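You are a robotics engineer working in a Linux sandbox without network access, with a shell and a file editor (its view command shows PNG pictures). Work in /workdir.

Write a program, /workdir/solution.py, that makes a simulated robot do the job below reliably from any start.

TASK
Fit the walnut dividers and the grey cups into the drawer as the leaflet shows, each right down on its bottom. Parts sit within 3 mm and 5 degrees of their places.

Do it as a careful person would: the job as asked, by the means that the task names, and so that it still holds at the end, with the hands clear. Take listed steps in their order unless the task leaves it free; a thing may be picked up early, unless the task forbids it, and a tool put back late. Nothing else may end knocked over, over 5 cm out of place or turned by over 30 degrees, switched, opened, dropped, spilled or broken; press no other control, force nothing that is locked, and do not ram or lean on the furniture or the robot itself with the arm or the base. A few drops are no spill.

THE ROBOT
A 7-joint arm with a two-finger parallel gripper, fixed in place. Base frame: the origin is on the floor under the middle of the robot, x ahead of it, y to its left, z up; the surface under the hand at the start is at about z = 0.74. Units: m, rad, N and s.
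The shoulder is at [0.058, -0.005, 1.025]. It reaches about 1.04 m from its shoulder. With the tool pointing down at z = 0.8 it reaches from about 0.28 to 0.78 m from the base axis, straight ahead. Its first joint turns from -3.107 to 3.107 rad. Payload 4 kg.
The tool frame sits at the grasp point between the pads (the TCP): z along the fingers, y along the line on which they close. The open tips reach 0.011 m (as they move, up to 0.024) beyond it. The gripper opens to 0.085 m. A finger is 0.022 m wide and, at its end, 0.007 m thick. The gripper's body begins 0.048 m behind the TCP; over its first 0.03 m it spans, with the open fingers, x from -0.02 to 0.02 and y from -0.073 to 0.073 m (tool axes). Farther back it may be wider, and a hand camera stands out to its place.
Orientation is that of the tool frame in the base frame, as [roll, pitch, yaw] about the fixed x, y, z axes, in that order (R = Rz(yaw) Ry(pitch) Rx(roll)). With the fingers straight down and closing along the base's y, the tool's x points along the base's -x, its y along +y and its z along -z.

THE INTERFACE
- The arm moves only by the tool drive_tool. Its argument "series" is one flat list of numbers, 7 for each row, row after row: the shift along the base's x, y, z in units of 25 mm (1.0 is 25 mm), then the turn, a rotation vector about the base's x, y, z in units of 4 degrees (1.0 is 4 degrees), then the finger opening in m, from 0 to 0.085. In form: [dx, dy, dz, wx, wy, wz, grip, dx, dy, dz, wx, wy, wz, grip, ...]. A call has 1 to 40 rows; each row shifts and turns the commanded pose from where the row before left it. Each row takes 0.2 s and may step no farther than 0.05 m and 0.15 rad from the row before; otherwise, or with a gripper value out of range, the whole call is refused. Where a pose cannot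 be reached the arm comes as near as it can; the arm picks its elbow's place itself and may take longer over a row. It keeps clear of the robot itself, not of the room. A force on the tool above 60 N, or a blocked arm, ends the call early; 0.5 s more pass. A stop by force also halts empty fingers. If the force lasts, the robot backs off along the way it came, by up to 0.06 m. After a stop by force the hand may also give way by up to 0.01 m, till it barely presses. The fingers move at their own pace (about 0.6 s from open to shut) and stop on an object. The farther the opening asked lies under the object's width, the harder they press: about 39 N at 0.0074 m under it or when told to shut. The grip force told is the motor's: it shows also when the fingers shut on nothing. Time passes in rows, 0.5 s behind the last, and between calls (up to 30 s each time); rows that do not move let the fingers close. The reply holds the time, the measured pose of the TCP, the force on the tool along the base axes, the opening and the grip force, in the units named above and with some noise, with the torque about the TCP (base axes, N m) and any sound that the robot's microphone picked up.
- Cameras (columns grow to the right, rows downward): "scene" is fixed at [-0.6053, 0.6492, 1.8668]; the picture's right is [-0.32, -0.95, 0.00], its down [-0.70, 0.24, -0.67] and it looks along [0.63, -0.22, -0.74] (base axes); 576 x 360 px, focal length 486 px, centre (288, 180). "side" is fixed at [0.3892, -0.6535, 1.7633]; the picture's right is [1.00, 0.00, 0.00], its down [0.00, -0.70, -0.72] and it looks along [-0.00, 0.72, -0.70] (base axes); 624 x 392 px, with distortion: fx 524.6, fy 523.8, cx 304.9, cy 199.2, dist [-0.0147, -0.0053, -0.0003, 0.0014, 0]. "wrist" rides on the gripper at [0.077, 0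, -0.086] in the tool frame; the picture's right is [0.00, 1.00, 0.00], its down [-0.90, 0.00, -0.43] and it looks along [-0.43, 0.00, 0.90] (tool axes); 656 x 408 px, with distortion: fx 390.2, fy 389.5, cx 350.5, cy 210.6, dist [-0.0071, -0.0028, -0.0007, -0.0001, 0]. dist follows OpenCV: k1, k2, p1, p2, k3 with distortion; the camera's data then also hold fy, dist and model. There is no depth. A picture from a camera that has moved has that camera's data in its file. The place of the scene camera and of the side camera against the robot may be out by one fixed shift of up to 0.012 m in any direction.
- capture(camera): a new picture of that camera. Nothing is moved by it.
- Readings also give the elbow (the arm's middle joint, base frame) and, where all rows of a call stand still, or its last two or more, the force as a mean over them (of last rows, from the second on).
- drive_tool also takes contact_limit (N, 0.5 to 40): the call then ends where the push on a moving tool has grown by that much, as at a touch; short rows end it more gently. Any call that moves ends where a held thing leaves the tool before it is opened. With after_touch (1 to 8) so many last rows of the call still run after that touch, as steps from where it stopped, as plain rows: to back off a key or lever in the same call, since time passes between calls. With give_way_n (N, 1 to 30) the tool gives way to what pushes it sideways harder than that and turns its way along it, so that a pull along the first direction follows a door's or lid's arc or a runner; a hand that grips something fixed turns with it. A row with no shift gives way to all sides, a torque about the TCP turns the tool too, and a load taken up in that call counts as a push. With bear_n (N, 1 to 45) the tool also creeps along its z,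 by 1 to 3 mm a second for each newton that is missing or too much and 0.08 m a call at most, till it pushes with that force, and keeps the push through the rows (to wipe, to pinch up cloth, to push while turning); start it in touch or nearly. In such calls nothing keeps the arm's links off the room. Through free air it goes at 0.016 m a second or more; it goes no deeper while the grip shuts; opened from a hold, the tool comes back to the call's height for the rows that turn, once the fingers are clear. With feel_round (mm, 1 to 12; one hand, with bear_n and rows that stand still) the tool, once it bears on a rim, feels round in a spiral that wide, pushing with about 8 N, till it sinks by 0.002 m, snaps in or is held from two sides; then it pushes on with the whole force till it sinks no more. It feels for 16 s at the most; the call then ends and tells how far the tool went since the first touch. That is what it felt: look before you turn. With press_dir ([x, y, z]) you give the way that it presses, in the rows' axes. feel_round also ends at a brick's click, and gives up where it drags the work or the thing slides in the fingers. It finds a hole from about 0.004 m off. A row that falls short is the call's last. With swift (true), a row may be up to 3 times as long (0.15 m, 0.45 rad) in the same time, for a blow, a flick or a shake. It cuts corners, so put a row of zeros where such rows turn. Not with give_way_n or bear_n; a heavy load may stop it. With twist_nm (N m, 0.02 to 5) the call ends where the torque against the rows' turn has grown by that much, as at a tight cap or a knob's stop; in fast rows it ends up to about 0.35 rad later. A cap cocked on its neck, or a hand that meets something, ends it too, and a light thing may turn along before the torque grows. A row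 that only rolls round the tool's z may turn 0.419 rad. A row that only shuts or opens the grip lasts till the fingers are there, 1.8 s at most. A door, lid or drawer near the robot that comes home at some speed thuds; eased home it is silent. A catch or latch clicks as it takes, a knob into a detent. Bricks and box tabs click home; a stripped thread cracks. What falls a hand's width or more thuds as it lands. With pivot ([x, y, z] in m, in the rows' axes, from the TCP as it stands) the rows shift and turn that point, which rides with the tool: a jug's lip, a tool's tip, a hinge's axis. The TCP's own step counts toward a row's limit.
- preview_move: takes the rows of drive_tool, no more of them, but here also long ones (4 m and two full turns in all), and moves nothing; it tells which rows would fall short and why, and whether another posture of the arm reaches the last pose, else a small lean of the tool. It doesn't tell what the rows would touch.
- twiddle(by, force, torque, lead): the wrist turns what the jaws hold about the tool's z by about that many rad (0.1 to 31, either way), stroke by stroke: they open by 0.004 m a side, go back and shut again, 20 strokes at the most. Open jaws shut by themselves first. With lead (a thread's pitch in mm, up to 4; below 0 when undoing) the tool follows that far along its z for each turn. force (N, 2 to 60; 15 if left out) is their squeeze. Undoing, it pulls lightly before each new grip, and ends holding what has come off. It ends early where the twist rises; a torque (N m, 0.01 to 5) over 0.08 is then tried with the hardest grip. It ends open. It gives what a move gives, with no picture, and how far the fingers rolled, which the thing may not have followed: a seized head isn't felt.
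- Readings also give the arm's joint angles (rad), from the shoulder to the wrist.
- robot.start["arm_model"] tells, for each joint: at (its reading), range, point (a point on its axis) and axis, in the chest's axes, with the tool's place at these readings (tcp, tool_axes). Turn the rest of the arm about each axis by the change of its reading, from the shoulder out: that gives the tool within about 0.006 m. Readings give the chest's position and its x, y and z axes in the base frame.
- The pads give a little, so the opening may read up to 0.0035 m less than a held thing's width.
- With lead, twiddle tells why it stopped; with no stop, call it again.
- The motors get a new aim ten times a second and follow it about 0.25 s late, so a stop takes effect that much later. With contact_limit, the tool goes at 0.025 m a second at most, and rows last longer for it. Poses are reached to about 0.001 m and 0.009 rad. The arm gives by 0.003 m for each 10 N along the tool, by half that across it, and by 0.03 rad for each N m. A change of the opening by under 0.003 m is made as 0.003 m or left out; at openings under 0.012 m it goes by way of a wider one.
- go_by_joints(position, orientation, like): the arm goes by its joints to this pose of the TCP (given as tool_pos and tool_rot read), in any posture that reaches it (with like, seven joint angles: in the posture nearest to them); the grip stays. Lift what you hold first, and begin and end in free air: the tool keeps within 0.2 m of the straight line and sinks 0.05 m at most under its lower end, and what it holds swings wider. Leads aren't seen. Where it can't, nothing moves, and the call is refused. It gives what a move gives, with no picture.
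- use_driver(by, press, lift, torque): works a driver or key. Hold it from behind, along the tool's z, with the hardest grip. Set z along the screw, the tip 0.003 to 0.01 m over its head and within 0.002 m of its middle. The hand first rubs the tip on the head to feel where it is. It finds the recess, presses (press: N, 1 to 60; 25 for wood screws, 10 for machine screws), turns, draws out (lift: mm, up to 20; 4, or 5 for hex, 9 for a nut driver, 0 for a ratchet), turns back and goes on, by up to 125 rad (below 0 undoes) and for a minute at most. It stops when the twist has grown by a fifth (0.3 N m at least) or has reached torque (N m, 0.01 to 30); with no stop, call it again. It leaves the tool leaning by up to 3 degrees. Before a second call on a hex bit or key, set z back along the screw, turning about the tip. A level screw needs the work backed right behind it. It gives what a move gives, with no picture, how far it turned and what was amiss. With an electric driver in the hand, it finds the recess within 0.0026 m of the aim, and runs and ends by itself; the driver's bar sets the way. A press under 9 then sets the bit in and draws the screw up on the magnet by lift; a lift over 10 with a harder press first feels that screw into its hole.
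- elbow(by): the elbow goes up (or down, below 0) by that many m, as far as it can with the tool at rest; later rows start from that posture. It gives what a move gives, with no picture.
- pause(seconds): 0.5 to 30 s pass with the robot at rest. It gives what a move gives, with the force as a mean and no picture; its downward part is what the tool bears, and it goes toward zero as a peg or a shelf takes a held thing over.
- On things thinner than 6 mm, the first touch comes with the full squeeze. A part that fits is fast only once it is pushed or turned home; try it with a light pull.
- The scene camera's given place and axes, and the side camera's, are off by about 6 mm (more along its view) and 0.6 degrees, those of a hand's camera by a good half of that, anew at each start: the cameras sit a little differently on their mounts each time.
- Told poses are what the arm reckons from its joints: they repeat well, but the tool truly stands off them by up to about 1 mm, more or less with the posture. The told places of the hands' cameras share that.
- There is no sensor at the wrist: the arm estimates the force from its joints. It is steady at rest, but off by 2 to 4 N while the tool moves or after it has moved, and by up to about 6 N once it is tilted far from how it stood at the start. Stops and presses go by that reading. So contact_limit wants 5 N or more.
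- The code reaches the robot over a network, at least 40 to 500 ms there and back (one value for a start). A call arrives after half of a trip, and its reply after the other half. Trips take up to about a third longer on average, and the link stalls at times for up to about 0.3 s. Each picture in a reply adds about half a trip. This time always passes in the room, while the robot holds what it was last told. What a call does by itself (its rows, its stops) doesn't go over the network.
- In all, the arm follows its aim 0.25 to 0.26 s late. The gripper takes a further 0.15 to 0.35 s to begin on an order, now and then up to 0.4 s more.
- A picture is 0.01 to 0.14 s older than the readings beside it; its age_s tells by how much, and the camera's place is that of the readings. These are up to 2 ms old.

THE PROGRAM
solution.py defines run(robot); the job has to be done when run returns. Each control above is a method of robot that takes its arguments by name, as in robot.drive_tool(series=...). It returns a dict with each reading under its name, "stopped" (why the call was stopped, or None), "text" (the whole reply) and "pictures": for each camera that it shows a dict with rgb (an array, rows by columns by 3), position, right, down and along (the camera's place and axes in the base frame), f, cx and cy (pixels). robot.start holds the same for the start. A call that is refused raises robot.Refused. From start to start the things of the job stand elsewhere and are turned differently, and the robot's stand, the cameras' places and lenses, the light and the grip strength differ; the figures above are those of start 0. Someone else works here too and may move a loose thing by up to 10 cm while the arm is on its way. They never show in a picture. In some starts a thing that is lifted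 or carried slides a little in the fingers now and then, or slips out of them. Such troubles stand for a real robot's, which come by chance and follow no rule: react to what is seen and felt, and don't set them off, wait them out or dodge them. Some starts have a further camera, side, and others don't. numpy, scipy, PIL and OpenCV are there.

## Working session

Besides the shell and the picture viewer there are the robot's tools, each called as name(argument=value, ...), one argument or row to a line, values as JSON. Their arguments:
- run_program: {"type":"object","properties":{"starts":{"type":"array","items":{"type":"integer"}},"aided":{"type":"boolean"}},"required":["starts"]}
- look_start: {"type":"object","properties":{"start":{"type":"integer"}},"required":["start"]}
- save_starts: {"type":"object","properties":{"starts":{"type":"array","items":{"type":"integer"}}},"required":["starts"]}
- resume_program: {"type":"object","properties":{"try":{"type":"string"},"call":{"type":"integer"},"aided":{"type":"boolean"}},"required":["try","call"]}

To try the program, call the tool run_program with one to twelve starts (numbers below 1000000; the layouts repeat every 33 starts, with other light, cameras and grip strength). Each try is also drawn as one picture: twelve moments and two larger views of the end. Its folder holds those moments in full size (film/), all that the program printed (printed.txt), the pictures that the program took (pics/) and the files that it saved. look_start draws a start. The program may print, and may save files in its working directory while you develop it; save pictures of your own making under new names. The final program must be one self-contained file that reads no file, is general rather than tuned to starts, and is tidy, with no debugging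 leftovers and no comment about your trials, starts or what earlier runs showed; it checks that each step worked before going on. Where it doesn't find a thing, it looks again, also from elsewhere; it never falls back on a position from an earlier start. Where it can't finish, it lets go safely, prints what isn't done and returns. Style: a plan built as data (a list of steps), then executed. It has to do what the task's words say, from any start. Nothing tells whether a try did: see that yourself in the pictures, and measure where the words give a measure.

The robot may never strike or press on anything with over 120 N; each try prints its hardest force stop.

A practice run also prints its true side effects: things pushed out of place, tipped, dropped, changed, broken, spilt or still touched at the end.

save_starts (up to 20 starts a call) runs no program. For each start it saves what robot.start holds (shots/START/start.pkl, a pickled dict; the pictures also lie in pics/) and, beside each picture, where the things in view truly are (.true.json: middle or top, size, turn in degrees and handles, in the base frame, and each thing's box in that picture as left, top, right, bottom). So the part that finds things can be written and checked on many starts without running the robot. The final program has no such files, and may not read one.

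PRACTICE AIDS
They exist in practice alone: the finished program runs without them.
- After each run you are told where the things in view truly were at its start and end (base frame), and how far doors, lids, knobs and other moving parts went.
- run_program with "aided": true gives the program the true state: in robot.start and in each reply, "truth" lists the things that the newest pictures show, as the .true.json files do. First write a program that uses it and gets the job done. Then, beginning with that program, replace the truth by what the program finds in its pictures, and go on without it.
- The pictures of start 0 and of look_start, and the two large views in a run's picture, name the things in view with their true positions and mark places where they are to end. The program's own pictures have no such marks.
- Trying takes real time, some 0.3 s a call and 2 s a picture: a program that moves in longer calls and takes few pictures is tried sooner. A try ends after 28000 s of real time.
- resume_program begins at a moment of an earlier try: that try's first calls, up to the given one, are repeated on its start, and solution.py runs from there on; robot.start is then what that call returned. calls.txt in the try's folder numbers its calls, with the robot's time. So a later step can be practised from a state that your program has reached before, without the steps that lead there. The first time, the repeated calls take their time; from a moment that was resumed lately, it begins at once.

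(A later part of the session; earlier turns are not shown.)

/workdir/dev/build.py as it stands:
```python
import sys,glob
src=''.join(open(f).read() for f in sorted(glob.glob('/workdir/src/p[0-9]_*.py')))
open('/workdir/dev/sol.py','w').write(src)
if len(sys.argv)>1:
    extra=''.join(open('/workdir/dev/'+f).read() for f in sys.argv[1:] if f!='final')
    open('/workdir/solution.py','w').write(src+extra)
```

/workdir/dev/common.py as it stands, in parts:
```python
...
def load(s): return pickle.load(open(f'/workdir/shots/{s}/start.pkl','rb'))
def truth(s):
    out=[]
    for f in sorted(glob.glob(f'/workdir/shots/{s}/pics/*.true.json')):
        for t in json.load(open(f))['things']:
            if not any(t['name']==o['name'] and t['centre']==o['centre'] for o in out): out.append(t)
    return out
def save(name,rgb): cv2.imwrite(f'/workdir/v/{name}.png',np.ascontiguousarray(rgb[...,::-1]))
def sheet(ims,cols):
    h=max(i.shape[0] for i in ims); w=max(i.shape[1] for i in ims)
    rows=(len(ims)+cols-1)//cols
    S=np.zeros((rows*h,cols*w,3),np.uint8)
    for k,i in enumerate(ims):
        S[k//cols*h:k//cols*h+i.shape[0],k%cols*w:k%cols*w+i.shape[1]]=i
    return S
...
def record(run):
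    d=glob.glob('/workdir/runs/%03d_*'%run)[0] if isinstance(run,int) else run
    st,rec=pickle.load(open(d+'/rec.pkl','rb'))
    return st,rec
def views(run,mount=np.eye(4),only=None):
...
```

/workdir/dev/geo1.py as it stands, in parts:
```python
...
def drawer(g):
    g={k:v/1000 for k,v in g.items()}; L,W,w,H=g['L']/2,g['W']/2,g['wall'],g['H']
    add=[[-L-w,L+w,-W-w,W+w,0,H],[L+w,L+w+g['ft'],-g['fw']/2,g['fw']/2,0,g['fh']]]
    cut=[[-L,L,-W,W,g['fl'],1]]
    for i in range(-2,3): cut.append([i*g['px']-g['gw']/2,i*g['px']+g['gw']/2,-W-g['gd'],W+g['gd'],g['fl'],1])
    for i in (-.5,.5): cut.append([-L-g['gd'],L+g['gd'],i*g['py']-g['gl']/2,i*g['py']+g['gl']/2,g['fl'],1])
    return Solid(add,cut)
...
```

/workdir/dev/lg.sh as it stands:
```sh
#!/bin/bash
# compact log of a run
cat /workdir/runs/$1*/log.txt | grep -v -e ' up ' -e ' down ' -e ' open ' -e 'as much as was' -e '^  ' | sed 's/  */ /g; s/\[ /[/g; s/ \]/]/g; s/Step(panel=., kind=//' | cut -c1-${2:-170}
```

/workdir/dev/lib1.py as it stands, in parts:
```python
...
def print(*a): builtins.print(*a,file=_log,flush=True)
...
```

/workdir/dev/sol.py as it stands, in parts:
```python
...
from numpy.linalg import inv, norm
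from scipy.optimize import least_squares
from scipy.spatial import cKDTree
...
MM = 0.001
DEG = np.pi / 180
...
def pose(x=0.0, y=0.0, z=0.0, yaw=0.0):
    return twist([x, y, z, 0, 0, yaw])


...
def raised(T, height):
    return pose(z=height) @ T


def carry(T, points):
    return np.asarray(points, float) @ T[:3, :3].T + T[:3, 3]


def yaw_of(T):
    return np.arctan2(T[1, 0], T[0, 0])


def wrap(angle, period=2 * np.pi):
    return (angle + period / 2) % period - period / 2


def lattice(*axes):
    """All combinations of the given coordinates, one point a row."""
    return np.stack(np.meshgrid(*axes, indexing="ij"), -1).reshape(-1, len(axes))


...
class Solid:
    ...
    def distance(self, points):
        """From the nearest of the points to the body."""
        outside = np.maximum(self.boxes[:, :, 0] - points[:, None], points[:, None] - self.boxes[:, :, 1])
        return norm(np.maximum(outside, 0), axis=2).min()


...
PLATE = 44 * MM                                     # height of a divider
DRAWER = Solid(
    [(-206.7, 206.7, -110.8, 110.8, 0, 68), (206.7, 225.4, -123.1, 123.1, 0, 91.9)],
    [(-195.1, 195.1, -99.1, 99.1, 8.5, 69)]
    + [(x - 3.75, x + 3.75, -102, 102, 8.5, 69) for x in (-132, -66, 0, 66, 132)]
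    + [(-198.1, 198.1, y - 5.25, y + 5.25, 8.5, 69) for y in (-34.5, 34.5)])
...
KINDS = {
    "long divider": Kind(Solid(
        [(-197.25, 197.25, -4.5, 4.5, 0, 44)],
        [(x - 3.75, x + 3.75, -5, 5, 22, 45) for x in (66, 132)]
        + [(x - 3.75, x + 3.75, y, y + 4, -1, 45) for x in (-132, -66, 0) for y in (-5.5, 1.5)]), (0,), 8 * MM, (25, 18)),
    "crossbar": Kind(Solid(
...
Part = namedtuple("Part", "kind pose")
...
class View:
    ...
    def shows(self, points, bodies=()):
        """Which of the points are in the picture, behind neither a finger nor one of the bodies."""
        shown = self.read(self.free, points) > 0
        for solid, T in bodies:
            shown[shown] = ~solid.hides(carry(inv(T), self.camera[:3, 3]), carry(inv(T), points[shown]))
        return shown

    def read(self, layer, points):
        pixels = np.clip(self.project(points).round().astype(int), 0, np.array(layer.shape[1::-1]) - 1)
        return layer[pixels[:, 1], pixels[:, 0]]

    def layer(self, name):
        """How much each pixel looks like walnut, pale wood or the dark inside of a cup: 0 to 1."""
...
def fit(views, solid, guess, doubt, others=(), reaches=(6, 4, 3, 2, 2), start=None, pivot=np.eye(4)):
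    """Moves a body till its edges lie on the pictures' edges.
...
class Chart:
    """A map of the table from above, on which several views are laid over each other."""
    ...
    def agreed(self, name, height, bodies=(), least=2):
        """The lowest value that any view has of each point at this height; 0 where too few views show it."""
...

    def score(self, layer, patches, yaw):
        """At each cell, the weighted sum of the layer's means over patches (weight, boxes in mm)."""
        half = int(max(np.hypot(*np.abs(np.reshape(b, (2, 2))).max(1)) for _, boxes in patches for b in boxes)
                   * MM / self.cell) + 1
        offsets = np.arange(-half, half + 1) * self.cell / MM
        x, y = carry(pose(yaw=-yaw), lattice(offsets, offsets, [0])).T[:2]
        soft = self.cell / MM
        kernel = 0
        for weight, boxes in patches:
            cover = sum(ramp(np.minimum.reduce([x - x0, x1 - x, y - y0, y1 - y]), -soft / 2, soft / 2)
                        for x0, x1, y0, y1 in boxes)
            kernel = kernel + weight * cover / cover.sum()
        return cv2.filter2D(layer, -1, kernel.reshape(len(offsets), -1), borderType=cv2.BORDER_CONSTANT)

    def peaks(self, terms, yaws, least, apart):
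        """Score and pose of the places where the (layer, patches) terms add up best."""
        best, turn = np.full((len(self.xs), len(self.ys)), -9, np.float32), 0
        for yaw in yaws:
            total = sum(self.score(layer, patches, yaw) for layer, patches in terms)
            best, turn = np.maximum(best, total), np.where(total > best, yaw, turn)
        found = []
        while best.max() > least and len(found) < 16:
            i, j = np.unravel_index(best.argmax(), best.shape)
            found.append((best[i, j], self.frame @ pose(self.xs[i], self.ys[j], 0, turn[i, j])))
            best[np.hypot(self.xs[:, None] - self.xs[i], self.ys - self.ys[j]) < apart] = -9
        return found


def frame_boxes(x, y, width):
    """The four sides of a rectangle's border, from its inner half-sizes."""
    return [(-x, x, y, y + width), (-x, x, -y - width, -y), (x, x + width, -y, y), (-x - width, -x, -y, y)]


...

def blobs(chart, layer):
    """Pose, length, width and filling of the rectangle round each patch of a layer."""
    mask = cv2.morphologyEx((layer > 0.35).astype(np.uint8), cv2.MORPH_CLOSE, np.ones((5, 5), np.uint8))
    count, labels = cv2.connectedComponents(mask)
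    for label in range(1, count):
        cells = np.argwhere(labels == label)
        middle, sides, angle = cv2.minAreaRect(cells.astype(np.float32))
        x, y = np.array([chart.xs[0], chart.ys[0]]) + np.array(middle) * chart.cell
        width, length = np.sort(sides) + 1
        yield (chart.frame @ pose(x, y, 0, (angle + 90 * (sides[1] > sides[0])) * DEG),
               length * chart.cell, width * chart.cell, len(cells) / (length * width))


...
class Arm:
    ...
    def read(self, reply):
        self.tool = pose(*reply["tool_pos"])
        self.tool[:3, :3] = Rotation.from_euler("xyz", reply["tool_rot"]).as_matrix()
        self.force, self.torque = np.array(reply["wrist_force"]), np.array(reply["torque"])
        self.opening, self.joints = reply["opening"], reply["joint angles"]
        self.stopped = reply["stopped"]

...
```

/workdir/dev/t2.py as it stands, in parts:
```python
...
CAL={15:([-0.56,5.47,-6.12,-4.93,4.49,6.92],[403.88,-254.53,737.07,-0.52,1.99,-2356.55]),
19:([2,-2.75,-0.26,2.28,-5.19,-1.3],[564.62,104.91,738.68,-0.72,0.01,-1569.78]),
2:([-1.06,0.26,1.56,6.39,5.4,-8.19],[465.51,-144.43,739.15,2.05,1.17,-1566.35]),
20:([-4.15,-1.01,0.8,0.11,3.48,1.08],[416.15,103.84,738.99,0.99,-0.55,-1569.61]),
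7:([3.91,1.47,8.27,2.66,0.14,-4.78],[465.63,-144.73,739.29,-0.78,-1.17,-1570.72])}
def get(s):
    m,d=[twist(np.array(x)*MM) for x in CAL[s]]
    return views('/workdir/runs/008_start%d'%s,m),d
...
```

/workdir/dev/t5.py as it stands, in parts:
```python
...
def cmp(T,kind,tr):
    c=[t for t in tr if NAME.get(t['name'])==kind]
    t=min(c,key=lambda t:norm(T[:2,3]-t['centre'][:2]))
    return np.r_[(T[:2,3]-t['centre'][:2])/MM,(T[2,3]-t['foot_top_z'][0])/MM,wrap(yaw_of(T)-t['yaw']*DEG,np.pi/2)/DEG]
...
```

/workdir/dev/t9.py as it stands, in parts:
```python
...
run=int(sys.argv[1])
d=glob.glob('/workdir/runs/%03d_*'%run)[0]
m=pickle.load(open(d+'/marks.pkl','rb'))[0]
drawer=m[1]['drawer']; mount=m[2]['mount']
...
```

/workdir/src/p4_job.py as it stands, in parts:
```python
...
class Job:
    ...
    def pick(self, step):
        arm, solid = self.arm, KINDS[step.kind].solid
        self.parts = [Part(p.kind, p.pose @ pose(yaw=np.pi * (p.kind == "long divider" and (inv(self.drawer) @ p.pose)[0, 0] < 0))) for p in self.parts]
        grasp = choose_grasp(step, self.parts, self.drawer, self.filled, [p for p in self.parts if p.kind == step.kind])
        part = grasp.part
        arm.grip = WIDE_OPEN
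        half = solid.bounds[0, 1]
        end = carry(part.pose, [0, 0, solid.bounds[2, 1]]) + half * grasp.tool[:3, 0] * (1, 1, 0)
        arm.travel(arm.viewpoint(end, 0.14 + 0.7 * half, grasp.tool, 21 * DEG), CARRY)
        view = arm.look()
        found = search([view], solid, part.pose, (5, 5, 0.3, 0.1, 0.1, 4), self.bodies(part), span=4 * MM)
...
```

View /workdir/v/a.png

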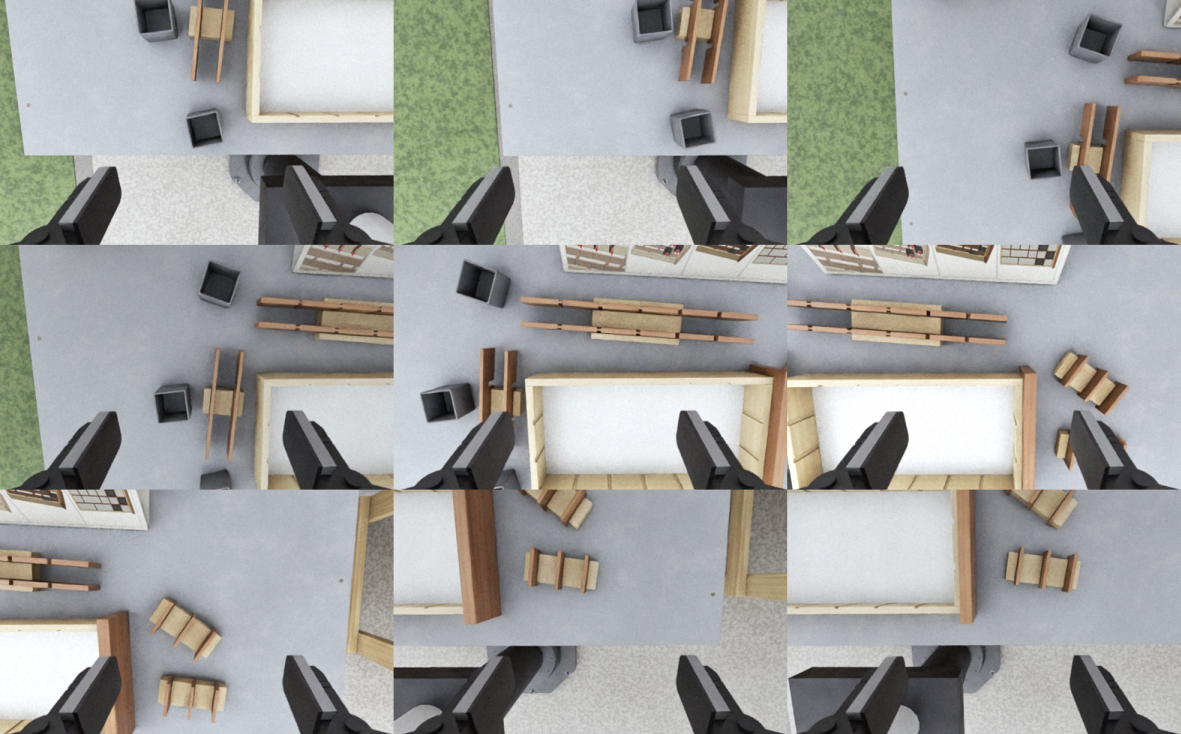

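View /workdir/v/b.png

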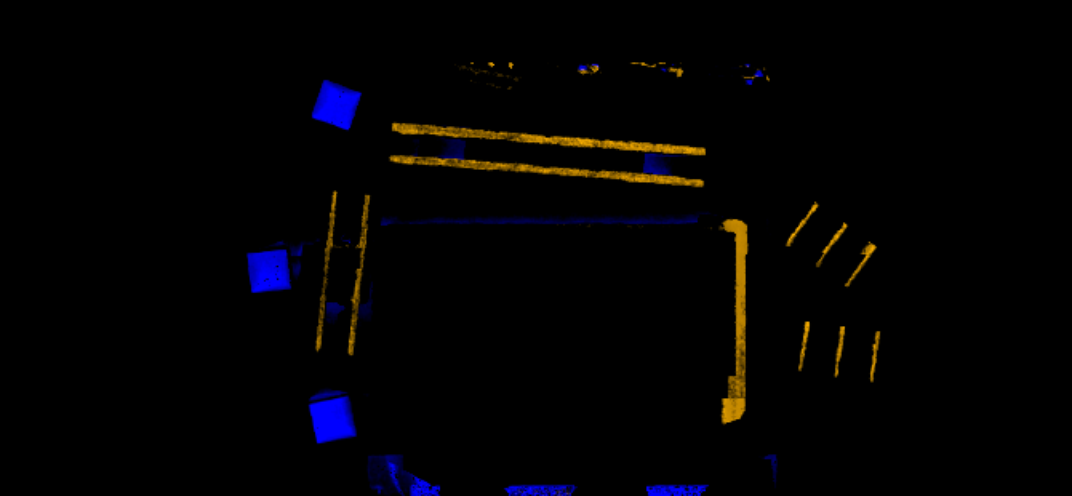

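```bash
cd /workdir/dev; cat t2.py | head -30; python3 - <<'E'
import re
p='/workdir/src/p2_vision.py'; s=open(p).read()
i=s.index('def blobs(chart')
s=s[:i]+'''def trace(chart, layer, T, least):
    """Pose and length of the straight strip of a layer that runs through about this pose."""
    along, strips = np.arange(-200, 201) * 2 * MM, []
    for turn in np.arange(-7, 7.1, 0.5) * DEG:
        line = T @ pose(yaw=turn)
        profile = chart.sample(layer, carry(line, lattice(along, (-MM, MM), [0]))).reshape(-1, 2).mean(1)
        pieces, _ = label(binary_closing(profile > least, np.ones(7)))
        piece = (pieces == pieces[200]) & (pieces > 0)
        if piece.any():
            strips.append((profile[piece].sum(), line @ pose(along[piece].mean()), np.ptp(along[piece])))
    return max(strips, key=lambda strip: strip[0], default=(0, T, 0))[1:]


def spot_parts(views, drawer):
    """The dividers and cups that stand on the table round the drawer."""
    chart = Chart(views, drawer, (-0.7, 0.64), (-0.22, 0.4), 2 * MM)
    outside = (abs(chart.xs[:, None] - 0.012) > 0.224) | (abs(chart.ys) > 0.114 + 0.018 * (chart.xs[:, None] > 0.19))
    tops, hollows = chart.agreed("walnut top", 8 * MM + PLATE) * outside, chart.agreed("dark", 56 * MM) * outside
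    ridge = [(1, [(-28, 28, -2, 2)]), (-1, [(-28, 28, 8, 12), (-28, 28, -12, -8)])]
    square = [(1, [(-24, 24, -24, 24)]), (-1, frame_boxes(30, 30, 6))]
    rough = [Part("cup", T) for _, T in chart.peaks([(hollows, square)], np.arange(0, 90, 3) * DEG, 0.45, 0.05)]
    for score, T in chart.peaks([(tops, ridge)], np.arange(0, 180, 5) * DEG, 0.12, 0.025):
        if all(KINDS[p.kind].solid.distance(carry(inv(p.pose), T[None, :3, 3] + [0, 0, 0.02])) > 0.012 for p in rough):
            T, length = trace(chart, tops, T, 0.3 * score)
            rough += [Part(name, raised(T, kind.foot)) for name, kind in KINDS.items()
                      if name != "cup" and abs(length - np.ptp(kind.solid.bounds[0])) < 20 * MM]
    found = []
    for part in rough:
        solid = KINDS[part.kind].solid
        others = [(DRAWER, drawer)] + [(KINDS[p.kind].solid, p.pose) for p in rough if p is not part]
        corners = carry(part.pose, lattice(*solid.bounds))
        near = sorted(views, key=lambda v: norm(v.camera[:3, 3] - part.pose[:3, 3]) - v.shows(corners).sum())[:3]
        fits = [fit(near, solid, part.pose @ pose(yaw=turn), (4, 3, 0.5, 0.2, 0.2, 3), others, (5, 4, 3, 2, 2))
                for turn in ((0, np.pi) if part.kind == "long divider" else (0,))]
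        best = max(fits, key=lambda f: f.match)
        DEBUG.append((part.kind[:2], [round(f.match, 2) for f in fits], best.count))
        if best.match > 0.55:
            found.append(Part(part.kind, best.pose))
    return found
DEBUG=[]
'''
s=s.replace('''    def score(self, layer''','''    def sample(self, layer, points):
        cells = (carry(inv(self.frame), points)[:, :2] - (self.xs[0], self.ys[0])) / self.cell
        return map_coordinates(layer, cells.T, order=1)

    def score(self, layer''').replace('len(found) < 16','len(found) < 100')
open(p,'w').write(s)
p='/workdir/src/p1_model.py'; s=open(p).read()
s=s.replace('from scipy.optimize','from scipy.ndimage import binary_closing, label, map_coordinates\nfrom scipy.optimize')
open(p,'w').write(s)
E
python3 build.py; cat > t10.py <<'E'
import sys,pickle,glob,time
from t5 import *
import sol
def rep(name,vs,d,tr):
    t=time.time(); sol.DEBUG.clear(); ps=spot_parts(vs,d)
    E=np.array([cmp(p.pose,p.kind,tr) for p in ps])
    print(name,len(ps),'%.1fs'%(time.time()-t),np.abs(E).max(0),[round(wrap(yaw_of(p.pose)-yaw_of(d))/DEG) for p in ps if p.kind[0]=='l'],' '.join('%s%s'%(a,b) for a,b,c in sol.DEBUG))
for run in (14,15):
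    d=glob.glob('/workdir/runs/%03d_*'%run)[0]
    m=pickle.load(open(d+'/marks.pkl','rb'))[0]
    rep(run,[v for v in views(run,m[2]['mount'],only=range(6,15)) if v],m[1]['drawer'],truth(4))
for s in CAL:
    vs,d=get(s); rep(s,vs[5:],d,truth(s))
E
python3 t10.py
```

```text
from common import *
from sol import *
import time,sys
CAL={15:([-0.56,5.47,-6.12,-4.93,4.49,6.92],[403.88,-254.53,737.07,-0.52,1.99,-2356.55]),
19:([2,-2.75,-0.26,2.28,-5.19,-1.3],[564.62,104.91,738.68,-0.72,0.01,-1569.78]),
2:([-1.06,0.26,1.56,6.39,5.4,-8.19],[465.51,-144.43,739.15,2.05,1.17,-1566.35]),
20:([-4.15,-1.01,0.8,0.11,3.48,1.08],[416.15,103.84,738.99,0.99,-0.55,-1569.61]),
7:([3.91,1.47,8.27,2.66,0.14,-4.78],[465.63,-144.73,739.29,-0.78,-1.17,-1570.72])}
def get(s):
    m,d=[twist(np.array(x)*MM) for x in CAL[s]]
    return views('/workdir/runs/008_start%d'%s,m),d
if __name__=='__main__':
    ims=[]
    for s in (2,19,7):
        vs,d=get(s); t=time.time()
        ch=Chart(vs[5:],d,(-.66,.56),(-.2,.36),2*MM)
        a=ch.agreed('walnut top',0.052,[(DRAWER,d)][:0]); b=ch.agreed('dark',0.056)
        print(time.time()-t)
        ims.append((np.dstack([a,a*.6+b*.0,b]).transpose(1,0,2)[::-1]*255).astype(np.uint8))
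    save('a',sheet(ims,2))Traceback (most recent call last):
  File "/workdir/dev/t10.py", line 10, in <module>
    m=pickle.load(open(d+'/marks.pkl','rb'))[0]
                  ~~~~^^^^^^^^^^^^^^^^^^^^^
FileNotFoundError: [Errno 2] No such file or directory: '/workdir/runs/014_start4/marks.pkl'
```

```bash
cd /workdir/dev; sed -i 's/for run in (14,15)/for run in (15,)/' t10.py; python3 t10.py
```

```text
15 13 2.5s [1.79 1.31 0.75 0.69] [-5, -5] cu[0.65] cu[0.55] cu[0.59] lo[0.92, 0.92] lo[0.84, 0.86] sh[0.84] sh[0.91] sh[0.87] sh[0.9] sh[0.87] sh[0.9] cr[0.86] cr[0.95] sh[0.43]
15 13 2.4s [2.06 1.59 4.46 0.78] [172, -8] cu[0.71] cu[0.75] cu[0.67] lo[0.84, 0.79] lo[0.83, 0.87] sh[0.84] sh[0.79] sh[0.84] sh[0.88] sh[0.81] cr[0.95] cr[0.89] sh[0.79]
19 11 2.4s [1.03 1.45 3.17 0.6 ] [9, 8] cu[0.51] cu[0.47] cu[0.57] lo[0.81, 0.78] lo[0.89, 0.89] sh[0.84] sh[0.87] sh[0.82] cr[0.87] cr[0.93] sh[0.85] sh[0.8] sh[0.73]
2 13 2.5s [3.36 1.66 1.87 0.74] [169, -11] cu[0.63] cu[0.57] cu[0.57] lo[0.8, 0.8] lo[0.73, 0.74] sh[0.71] sh[0.83] sh[0.89] sh[0.88] sh[0.73] sh[0.89] cr[0.85] cr[0.88] sh[0.52]
20 11 2.5s [3.45 2.48 2.61 0.48] [-3, -3] cu[0.54] cu[0.56] cu[0.52] lo[0.7, 0.8] lo[0.75, 0.76] sh[0.77] sh[0.78] sh[0.79] sh[0.7] sh[0.8] sh[0.79] cr[0.87] cr[0.87] sh[0.37]
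7 13 2.5s [1.9  1.09 3.43 0.5 ] [-1, -1] cu[0.62] cu[0.56] cu[0.57] lo[0.91, 0.9] lo[0.91, 0.89] sh[0.87] sh[0.89] sh[0.75] sh[0.85] sh[0.95] cr[0.87] cr[0.9] sh[0.91] sh[0.48] sh[0.4]
```

```bash
cd /workdir/dev; cat > t11.py <<'E'
from t5 import *
import glob,pickle
for s in range(33):
    tr=truth(s); d=[t for t in tr if 'drawer' in t['name']]; l=[t for t in tr if 'long div' in t['name']]
    print(s,[t['yaw'] for t in d],[t['yaw'] for t in l],end=' | ')
print()
def test(vs,d):
    for p in spot_parts(vs,d):
        if p.kind[0]=='l':
            T=p.pose@pose(yaw=np.pi*((inv(d)@p.pose)[0,0]<0))
            gap=lattice((65,67,131,133),(0,),(30,36,42))*MM
            def w(pts): 
                a=np.array([np.where(v.shows(pts),v.read(v.layer('walnut'),pts),np.nan) for v in vs]); return np.nanmean(a), np.nanmin(a,0).mean()
            print(np.array([w(carry(T,gap)),w(carry(T,gap*(-1,1,1)))]).T.ravel(),end=' ')
    print()
m=pickle.load(open('/workdir/runs/015_start4/marks.pkl','rb'))[0]
test([v for v in views(15,m[2]['mount'],only=range(6,15)) if v],m[1]['drawer'])
for s in CAL:
    vs,d=get(s); test(vs[5:],d)
E
python3 t11.py
```

```text
0 [-45.0] [-38.0, -38.0] | 1 [-45.0] [-48.0, -48.0] | 2 [-90.0] [-100.0, -100.0] | 3 [-45.0] [-35.0, -35.0] | 4 [-90.0] [-95.0, -95.0] | 5 [] [-139.0, -139.0] | 6 [-45.0] [-51.0, -51.0] | 7 [-90.0] [-91.0, -91.0] | 8 [-90.0] [-94.0, -94.0] | 9 [-90.0] [-102.0, -102.0] | 10 [-90.0] [-102.0, -102.0] | 11 [-90.0] [-81.0, -81.0] | 12 [-90.0] [-101.0, -101.0] | 13 [-45.0] [-45.0, -45.0] | 14 [-45.0] [-39.0, -39.0] | 15 [-135.0] [-143.0, -143.0] | 16 [] [-52.0, -52.0] | 17 [-45.0] [-55.0, -55.0] | 18 [-90.0] [-92.0, -92.0] | 19 [-90.0] [-81.0, -81.0] | 20 [-90.0, -86.0] [-93.0, -93.0] | 21 [-90.0] [-97.0, -97.0] | 22 [-45.0] [-41.0, -41.0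] | 23 [] [-47.0, -47.0] | 24 [-45.0] [-32.0, -32.0] | 25 [-90.0] [-88.0, -88.0] | 26 [-90.0] [-95.0, -95.0] | 27 [-45.0] [-45.0, -45.0] | 28 [-45.0] [-56.0, -56.0] | 29 [-90.0] [-86.0, -86.0] | 30 [-45.0] [-44.0, -44.0] | 31 [-90.0, -89.0] [-94.0, -94.0] | 32 [-45.0] [-37.0, -37.0] | 
[0.95 0.7  0.86 0.42] [0.93 0.72 0.83 0.55] 
[0.99 0.93 0.98 0.83] [0.99 0.99 0.97 0.97] 
[1.   0.98 1.   0.94] [0.98 1.   0.94 1.  ] 
[1. 1. 1. 1.] [1. 1. 1. 1.] 
[1.   0.99 1.   0.96] [1. 1. 1. 1.] 
[1.   0.99 1.   0.98] [1.   0.99 1.   0.97] 
```

```bash
cd /workdir/dev; python3 - <<'E'
from common import *
vs=views(15,only=[10,15,20])
a=vs[9].rgb[60:190,190:630]; b=vs[14].rgb; c=vs[19].rgb
save('a',np.vstack([cv2.resize(a,(1312,388),interpolation=cv2.INTER_CUBIC),np.hstack([b,c])]))
E
```

```text
(no output)
```

View /workdir/v/a.png

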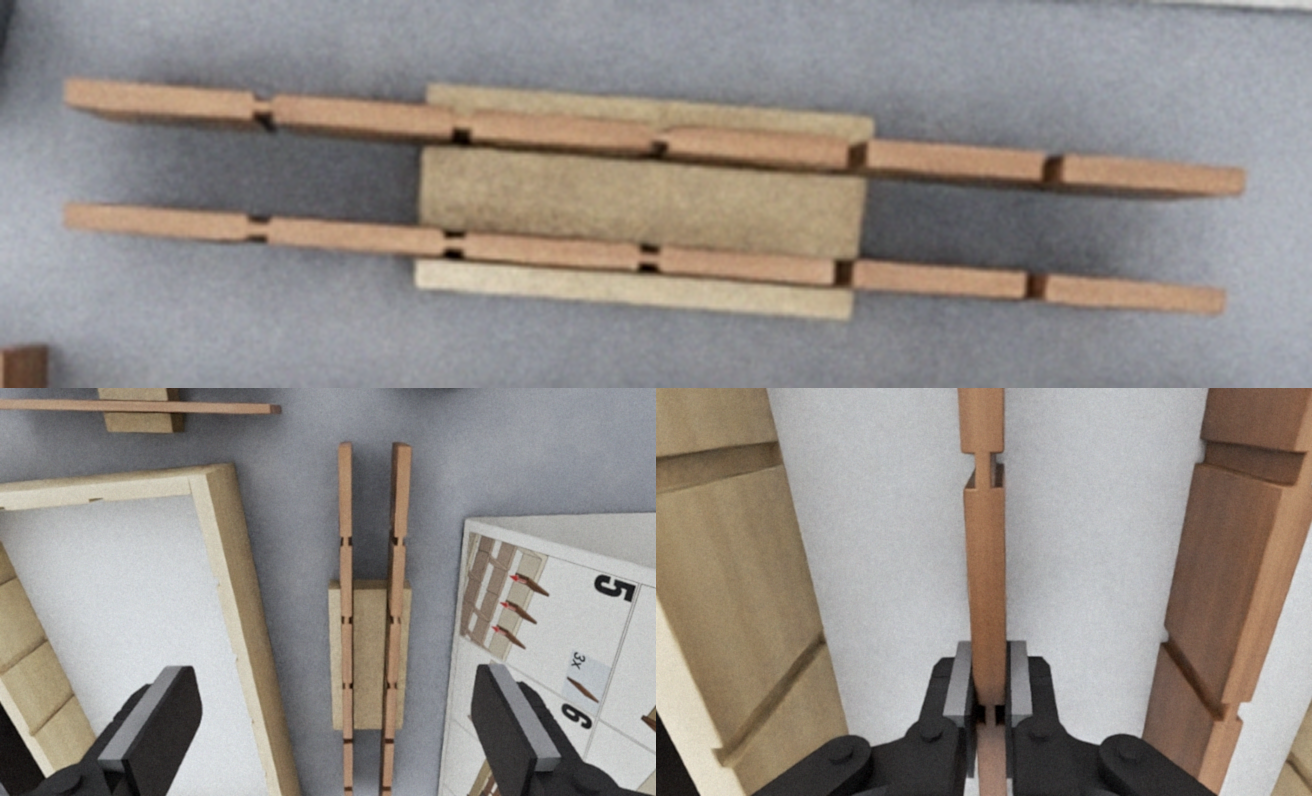

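```bash
cd /workdir/dev; cat > t11.py <<'E'
from t5 import *
import glob,pickle
def test(vs,d):
    for p in spot_parts(vs,d):
        if p.kind[0]=='l':
            T=p.pose@pose(yaw=np.pi*((inv(d)@p.pose)[0,0]<0))
            gap=lattice((65,67,131,133),(-1,0,1),(44,))*MM
            def w(pts): 
                return np.concatenate([v.read(v.image,pts)[v.shows(pts),1]/v.read(v.image,pts+T[:3,0]*.015)[v.shows(pts),1] for v in vs]).mean()
            print(np.array([w(carry(T,gap)),w(carry(T,gap*(-1,1,1)))]).T.ravel(),end=' ')
    print()
m=pickle.load(open('/workdir/runs/015_start4/marks.pkl','rb'))[0]
test([v for v in views(15,m[2]['mount'],only=range(6,15)) if v],m[1]['drawer'])
for s in CAL:
    vs,d=get(s); test(vs[5:],d)
E
python3 t11.py
```

```text
[0.33 0.88] [0.3  0.87] 
[0.2  0.89] [0.25 0.94] 
[0.31 0.82] [0.41 0.83] 
[0.3  0.84] [0.31 0.86] 
[0.28 0.83] [0.34 0.81] 
[0.25 0.88] [0.26 0.85] 
```

```bash
cd /workdir/dev; python3 - <<'E'
p='/workdir/src/p2_vision.py'; s=open(p).read()
i=s.index('        fits = [fit(near, solid')
s=s[:i]+'''        best = fit(near, solid, part.pose, (4, 3, 0.5, 0.2, 0.2, 3), others, (5, 4, 3, 2, 2))
        if best.match > (0.35 if part.kind == "cup" else 0.6):
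            found.append(Part(part.kind, notches_ahead(near, best.pose) if part.kind == "long divider" else best.pose))
    return found
'''
s=s.replace('''def spot_parts(''','''def notches_ahead(views, T):
    """A long divider's pose with x toward its notches: they are dark where its grooves leave a bright web."""
    def brightness(way):
        points = carry(way, lattice((65, 67, 131, 133), (-1, 0, 1), (44,)) * MM)
        return np.concatenate([v.read(v.image, points)[v.shows(points), 1] for v in views]).mean()

    return min(T, T @ pose(yaw=np.pi), key=brightness)


def spot_parts(''')
open(p,'w').write(s)
p='/workdir/src/p4_job.py'; s=open(p).read()
s=''.join(l for l in s.splitlines(True) if 'self.parts = [Part(p.kind, p.pose @ pose(yaw=np.pi' not in l)
open(p,'w').write(s)
E
python3 build.py rec.py; sed -i 's/ sol.DEBUG.clear();//; s/,. ..join(.%s%s.%(a,b) for a,b,c in sol.DEBUG))/)/' t10.py; python3 t10.py
```

```text
15 13 2.2s [1.75 1.31 0.75 0.69] [-5, -5]
15 13 2.3s [2.06 1.59 4.46 0.78] [-8, -8]
19 13 2.2s [1.29 2.32 3.17 0.85] [9, 8]
2 13 2.5s [3.36 1.66 1.87 0.74] [-11, -11]
20 13 2.3s [3.45 2.48 2.61 0.48] [-3, -3]
7 13 2.4s [1.9  1.09 3.43 0.5 ] [-1, -1]
```

run_program(
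  starts=[4],
)

```text
start 4: the program crashed; ended at 192 s after 87 calls; force stops 0; side effects: tidy long1 is still touched; picture: runs/016_start4/film.png
truly, at the start (base frame, m): long divider middle [0.601, 0.073, 0.77], turned -95.0 degrees; long divider middle [0.641, 0.07, 0.77], turned -95.0 degrees; notched crossbar middle [0.475, 0.348, 0.77], turned -96.0 degrees; notched crossbar middle [0.47, 0.307, 0.77], turned -96.0 degrees; short divider middle [0.381, -0.248, 0.77], turned -98.0 degrees; short divider middle [0.374, -0.293, 0.77], turned -98.0 degrees; short divider middle [0.368, -0.337, 0.77], turned -98.0 degrees; short divider middle [0.534, -0.247, 0.77], turned -125.0 degrees; short divider middle [0.508, -0.283, 0.77], turned -125.0 degrees; short divider middle [0.481, -0.32, 0.77], turned -125.0 degrees; square cup middle [0.29, 0.34, 0.769], turned 12.0 degrees; square cup middle [0.475, 0.419, 0.769], turned 97.0 degrees; square cup middle [0.683, 0.335, 0.769], turned 71.0 degrees; grooved drawer middle [0.415, 0.045, 0.786], turned -90.0 degrees; wide slotted block middle [0.508, -0.283, 0.751], turned -125.0 degrees; wide slotted block middle [0.374, -0.293, 0.751], turned -98.0 degrees
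truly, at the end (base frame, m): long divider middle [0.45, 0.055, 0.771], turned -90.0 degrees; long divider middle [0.38, 0.055, 0.866], turned -90.0 degrees; notched crossbar middle [0.475, 0.348, 0.77], turned -96.0 degrees; notched crossbar middle [0.47, 0.307, 0.77], turned -96.0 degrees; short divider middle [0.381, -0.248, 0.77], turned -98.0 degrees; short divider middle [0.374, -0.293, 0.77], turned -98.0 degrees; short divider middle [0.368, -0.337, 0.77], turned -98.0 degrees; short divider middle [0.534, -0.247, 0.77], turned -125.0 degrees; short divider middle [0.508, -0.283, 0.77], turned -125.0 degrees; short divider middle [0.481, -0.32, 0.77], turned -125.0 degrees; square cup middle [0.29, 0.34, 0.769], turned 12.0 degrees; square cup middle [0.475, 0.419, 0.769], turned 97.0 degrees; square cup middle [0.683, 0.335, 0.769], turned 71.0 degrees; grooved drawer middle [0.415, 0.046, 0.786], turned -90.0 degrees; long slotted block middle [0.619, 0.071, 0.751], turned -4.0 degrees; narrow slotted block middle [0.473, 0.327, 0.751], turned -96.0 degrees
Traceback (most recent call last):
  File "solution.py", line 895, in run
    try: _run(_Recorder(robot))
         ~~~~^^^^^^^^^^^^^^^^^^
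  File "solution.py", line 869, in run
    job.insert(step, *job.pick(step))
    ~~~~~~~~~~^^^^^^^^^^^^^^^^^^^^^^^
  File "solution.py", line 853, in insert
    raise Trouble("not in")
<run_path>.Trouble: not in
```

```bash
cd /workdir/dev; ./lg.sh 016 150 | sed -n '3,70p'
```

```text
#31 p14 MARK 0 call 31 t 59.0
#33 p15 'long divider', x=0, y=34.5, turn=0) tilt 0.35 roll 77.81 seen 0.94 223 [-0.45 0.67 -0.15 0.02 0.04 -0.07] [0.14 0.8 -0.54 0.95 0.38 1.48 0.92
#36 p15 shut 8.7 [0.16 -0.39 -0.46 0.05 -0.32 0.2] [1.6 0.2 0.2] 29.7
#39 p16 hand 0.84 199 [0.28 -0.23 0.25 0.1 0.5 0.09] [0.07 -0.22 0.27 0.08 0.05 0.06]
#39 p16 drawer 0.9 691 [-0.24 0.28 -0.26 -0.03 0.06 -0.02]
#40 p16 settle [-0.02 -0.08 -0.52 -0.07 0.11 -0.15]
#41 p16 enter True [-0.55 0.34 -0.46 -0.14 0.11 -0.15] [0.2 1.5 -1.1] [-0.26 0.18 -0.07]
#42 p16 enter True [0.25 0.54 -0.51 -0.14 0.11 -0.15] [0.5 1.3 -1.3] [-0.16 0.24 -0.07]
#43 p16 lower False [0.18 0.17 0.44 -0.14 0.11 -0.15] [0.3 0.6 1.1] [-0.01 0.23 -0.11]
#44 p17 hand 0.84 165 [-0.06 0.03 -0.3 -0.05 -1.3 -0.19] [-0.06 0.03 -0.3 -0.05 -1.3 -0.19]
#46 p17 MARK 1 call 46 t 94.9
#48 p18 'long divider', x=0, y=-34.5, turn=0) tilt 0.09 roll 78.65 seen 0.92 361 [-0.06 -0.75 -0.17 -0.08 0.03 0.04] [0.17 0.89 -0.54 0.76 0.41 1.57 0
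#51 p18 shut 8.7 [0.5 -0.03 0.15 0.08 -0.2 0.08] [1.5 0.8 1.6] 29.6
#54 p19 hand 0.83 165 [0.64 -0.25 0.42 0.09 0.48 0.06] [0.41 -0.27 0.45 0.05 0.02 0.04]
#54 p19 drawer 0.8 999 [0.04 0.02 0.26 0.04 0.05 -0.02]
#55 p19 settle [-0.04 -0.09 -0.6 -0.15 -0.04 -0.]
#56 p19 enter True [0.58 -0.08 -0.74 -0.15 -0.04 -0.] [0. 1.1 -0.2] [-0.22 0.11 0.07]
#57 p19 enter False [1.45 0.79 4.91 0.2 -0.27 -0.23] [-0.7 0.6 -0.6] [0. -0.03 -0.05]
#58 p19 enter True [1.98 1.52 4.71 0.37 -0.44 -0.4] [0.8 -2. -0.7] [-0.26 0.12 -0.05]
#59 p19 enter True [1.77 1.07 4.81 0.32 -0.56 -0.52] [0.8 -2. -1.1] [-0.21 0.1 -0.11]
#61 p20 hand 0.93 151 [0.02 0.07 0.23 -0.05 0.05 0.18] [0.01 0.07 0.21 -0.03 0.01 0.18]
#61 p20 drawer 0.88 1016 [0.14 -0.22 -0.21 0.09 -0.01 0.02]
#62 p20 settle [0.68 0.08 4.5 0.14 -0.25 -0.43]
#63 p20 settle [0.37 0.43 -0.3 0.09 0.04 0.32]
#64 p20 settle [-0.54 0.63 0.2 0.09 0.04 0.2]
#65 p20 settle [0.32 0.73 0. 0.09 0.09 -0.02]
#66 p20 enter True [0.35 0.63 -0.14 0.09 0.09 -0.02] [0.7 2. -0.9] [-0.28 0.23 0.17]
#67 p20 enter False [1.41 1.21 3.91 0.2 -0.25 -0.42] [-0.9 0.2 -0.9] [-0.08 0.02 0.05]
#68 p20 enter True [1.41 1.76 3.81 0.26 -0.25 -0.31] [0.1 0.4 0.2] [-0.03 0.12 0.07]
#69 p20 enter True [1.01 1.36 4.01 0.26 -0.25 -0.31] [1.4 1.7 -1.8] [-0.23 0.18 -0.1]
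#71 p21 hand 0.89 173 [-0.07 -0. -0.94 0.13 -1.23 -0.38] [-0.16 -0.07 -0.3 0.15 -0.13 -0.3]
#71 p21 drawer 0.88 1019 [-0.11 -0.01 0.06 0.03 -0.01 0.01]
#72 p21 settle [1.34 0.73 3.75 0.31 -0.03 -0.13]
#73 p21 settle [0.3 0.47 0.15 -0.15 -0.38 -0.13]
#74 p21 enter True [1.47 0.44 -0.59 -0.1 -0.55 -0.41] [-0.1 -2.1 0.6] [-0.08 0. -0.18]
#75 p21 enter False [1.58 0.96 3.66 -0.34 -0.43 -0.53] [0.7 1.6 0.] [-0.22 0.23 -0.03]
#76 p21 enter True [1.38 1.06 3.96 -0.34 -0.43 -0.53] [0.7 0.4 -1.5] [-0.14 0.13 -0.06]
#77 p21 enter True [1.24 0.45 4.26 -0.21 -0.38 -0.53] [1.6 1.1 -2.6] [-0.14 0.27 -0.1]
#79 p22 hand 0.89 216 [-0.42 0. -0.16 0.08 -0.14 0.] [-0.39 0. -0.14 0.08 -0.06 0.01]
#79 p22 drawer 0.89 1024 [-0.02 0.17 -0.12 0.01 -0.01 0.02]
#80 p22 settle [1.33 -0.27 3.91 -0.43 -0.42 -0.56]
#81 p22 settle [-0.03 0.7 0.11 0.33 -0.08 0.24]
#82 p22 settle [-0.07 0.41 -0.19 0.21 -0.02 -0.04]
#83 p22 enter True [0.18 0.25 -0.54 0.21 -0.02 -0.04] [0.3 1.8 -0.9] [-0.17 0.02 0.02]
#84 p22 enter True [1.08 -0.15 0.42 0.1 -0.02 -0.21] [-0.5 -1.2 -0.9] [-0.2 0.07 -0.14]
#85 p22 lower False [1. 0.05 52.26 0.1 0.09 -0.04] [-0.3 -0.2 0.1] [-0.15 0.12 -0.13]
#86 p23 hand 0.84 151 [-0.35 0.05 -0.18 -0.06 -2.13 0.23] [-0.35 0.05 -0.18 -0.06 -2.13 0.23]
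#87 p23 Traceback (most recent call last):
<run_path>.Trouble: not in

#87 p23 real 242.56 cpu 9.29
```

```bash
cd /workdir/dev; grep -n '!!' ../runs/016*/log.txt | cut -c1-200; python3 - <<'E'
from common import *
st,rec=record(16)
for i in (55,56,57,66,84):
    n,k,r=rec[i]; print(i+1,n,{a:b for a,b in k.items() if a!='series'},len(k.get('series',[]))//7); print('   ',r['text'][:900].replace('\n',' | '))
print(np.array(rec[56][1]['series']).reshape(-1,7)*[25,25,25,4,4,4,1])
E
```

```text
13:#43 p16   !! drive_tool stopped in row 16: the force on the tool changed by as much as was asked []
26:#57 p19   !! drive_tool stopped in row 14: the force on the tool changed by as much as was asked []
37:#67 p20   !! drive_tool stopped in row 14: the force on the tool changed by as much as was asked []
46:#75 p21   !! drive_tool stopped in row 14: the force on the tool changed by as much as was asked []
57:#85 p22   !! drive_tool stopped in row 2: the force on the tool changed by as much as was asked []
56 drive_tool {'contact_limit': 12} 14
    t: 116.8 | tool_pos: [0.3806, 0.0537, 0.8487] | tool_rot: [-3.14, -0.002, 1.571] | wrist_force: [0.0, 1.1, -0.2] | torque: [-0.22, 0.11, 0.07] | opening: 0.0087 | grasp_force: 28.9 | joint angles: [-0.323, 0.445, -0.632, 2.166, 0.426, 0.653, 0.965] | elbow: [0.2259, -0.0629, 1.4058] | joints allow a turn about the tool's z of: [5.76, -2.967] | chest position: [-0.0, -0.0, 1.0249] | chest axes: [[1.0, 0.0, 0.0], [0.0, 1.0, 0.0], [0.0, 0.0, 1.0]]
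57 drive_tool {'contact_limit': 12} 14
    t: 120.3 | tool_pos: [0.3812, 0.053, 0.8486] | tool_rot: [3.137, 0.002, 1.567] | wrist_force: [-0.7, 0.6, -0.6] | torque: [0.0, -0.03, -0.05] | opening: 0.0093 | grasp_force: 29.5 | joint angles: [-0.316, 0.44, -0.625, 2.171, 0.431, 0.646, 0.956] | elbow: [0.2251, -0.0609, 1.4071] | joints allow a turn about the tool's z of: [5.76, -2.967] | chest position: [-0.0, -0.0, 1.0249] | chest axes: [[1.0, 0.0, 0.0], [0.0, 1.0, 0.0], [0.0, 0.0, 1.0]] | stopped in row 14: the force on the tool changed by as much as was asked; the commanded pose now lies on the row's line, as far along as the tool got
58 drive_tool {'contact_limit': 12} 14
    t: 124.0 | tool_pos: [0.3818, 0.0526, 0.8484] | tool_rot: [3.134, 0.005, 1.564] | wrist_force: [0.8, -2.0, -0.7] | torque: [-0.26, 0.12, -0.05] | opening: 0.0093 | grasp_force: 29.9 | joint angles: [-0.311, 0.44, -0.618, 2.171, 0.435, 0.646, 0.949] | elbow: [0.2261, -0.0599, 1.4069] | joints allow a turn about the tool's z of: [5.76, -2.967] | chest position: [-0.0, -0.0, 1.0249] | chest axes: [[1.0, 0.0, 0.0], [0.0, 1.0, 0.0001], [0.0, -0.0001, 1.0]]
67 drive_tool {'contact_limit': 12} 14
    t: 143.2 | tool_pos: [0.3812, 0.0529, 0.8476] | tool_rot: [3.136, 0.002, 1.567] | wrist_force: [-0.9, 0.2, -0.9] | torque: [-0.08, 0.02, 0.05] | opening: 0.0093 | grasp_force: 29.6 | joint angles: [-0.307, 0.44, -0.613, 2.173, 0.429, 0.641, 0.96] | elbow: [0.226, -0.0591, 1.4071] | joints allow a turn about the tool's z of: [5.76, -2.967] | chest position: [-0.0, -0.0, 1.0249] | chest axes: [[1.0, 0.0, 0.0], [0.0, 1.0, 0.0], [0.0, 0.0, 1.0]] | stopped in row 14: the force on the tool changed by as much as was asked; the commanded pose now lies on the row's line, as far along as the tool got
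85 drive_tool {'contact_limit': 7} 16
    t: 189.0 | tool_pos: [0.3802, 0.0537, 0.8437] | tool_rot: [3.133, -0.007, 1.569] | wrist_force: [-0.3, -0.2, 0.1] | torque: [-0.15, 0.12, -0.13] | opening: 0.0093 | grasp_force: 29.8 | joint angles: [-0.298, 0.442, -0.592, 2.185, 0.419, 0.613, 0.974] | elbow: [0.2271, -0.0579, 1.407] | joints allow a turn about the tool's z of: [5.76, -2.967] | chest position: [-0.0, -0.0, 1.0249] | chest axes: [[1.0, 0.0, 0.0], [0.0, 1.0, 0.0], [0.0, 0.0, 1.0]] | stopped in row 2: the force on the tool changed by as much as was asked; the commanded pose now lies on the row's line, as far along as the tool got
[[ 0.    0.    0.    0.    0.   -0.    0.  ]
 [ 0.    0.    0.    0.    0.   -0.    0.  ]
 [-1.8  -1.3  -0.53  0.    0.   -0.    0.  ]
 [ 3.6  -0.   -0.52  0.    0.   -0.    0.  ]
 [-1.8   1.3  -0.52  0.    0.   -0.    0.  ]
 [-1.8   1.3  -0.52  0.    0.   -0.    0.  ]
 [ 3.6  -0.   -0.52  0.    0.   -0.    0.  ]
 [-1.8  -1.3  -0.53  0.    0.   -0.    0.  ]
 [-1.8  -1.3  -0.53  0.    0.   -0.    0.  ]
 [ 3.6  -0.   -0.52  0.    0.   -0.    0.  ]
 [-1.8   1.3  -0.52  0.    0.   -0.    0.  ]
 [-1.8   1.3  -0.52  0.    0.   -0.    0.  ]
 [ 3.6  -0.   -0.52  0.    0.   -0.    0.  ]
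 [-1.8  -1.3  -0.    0.    0.   -0.    0.  ]]
```

```bash
cd /workdir/dev; python3 - <<'E'
from common import *
vs=views(16,only=[3,5,20,23])
save('a',sheet([vs[i].rgb for i in (2,4,19,22)],2))
E
```

```text
(no output)
```

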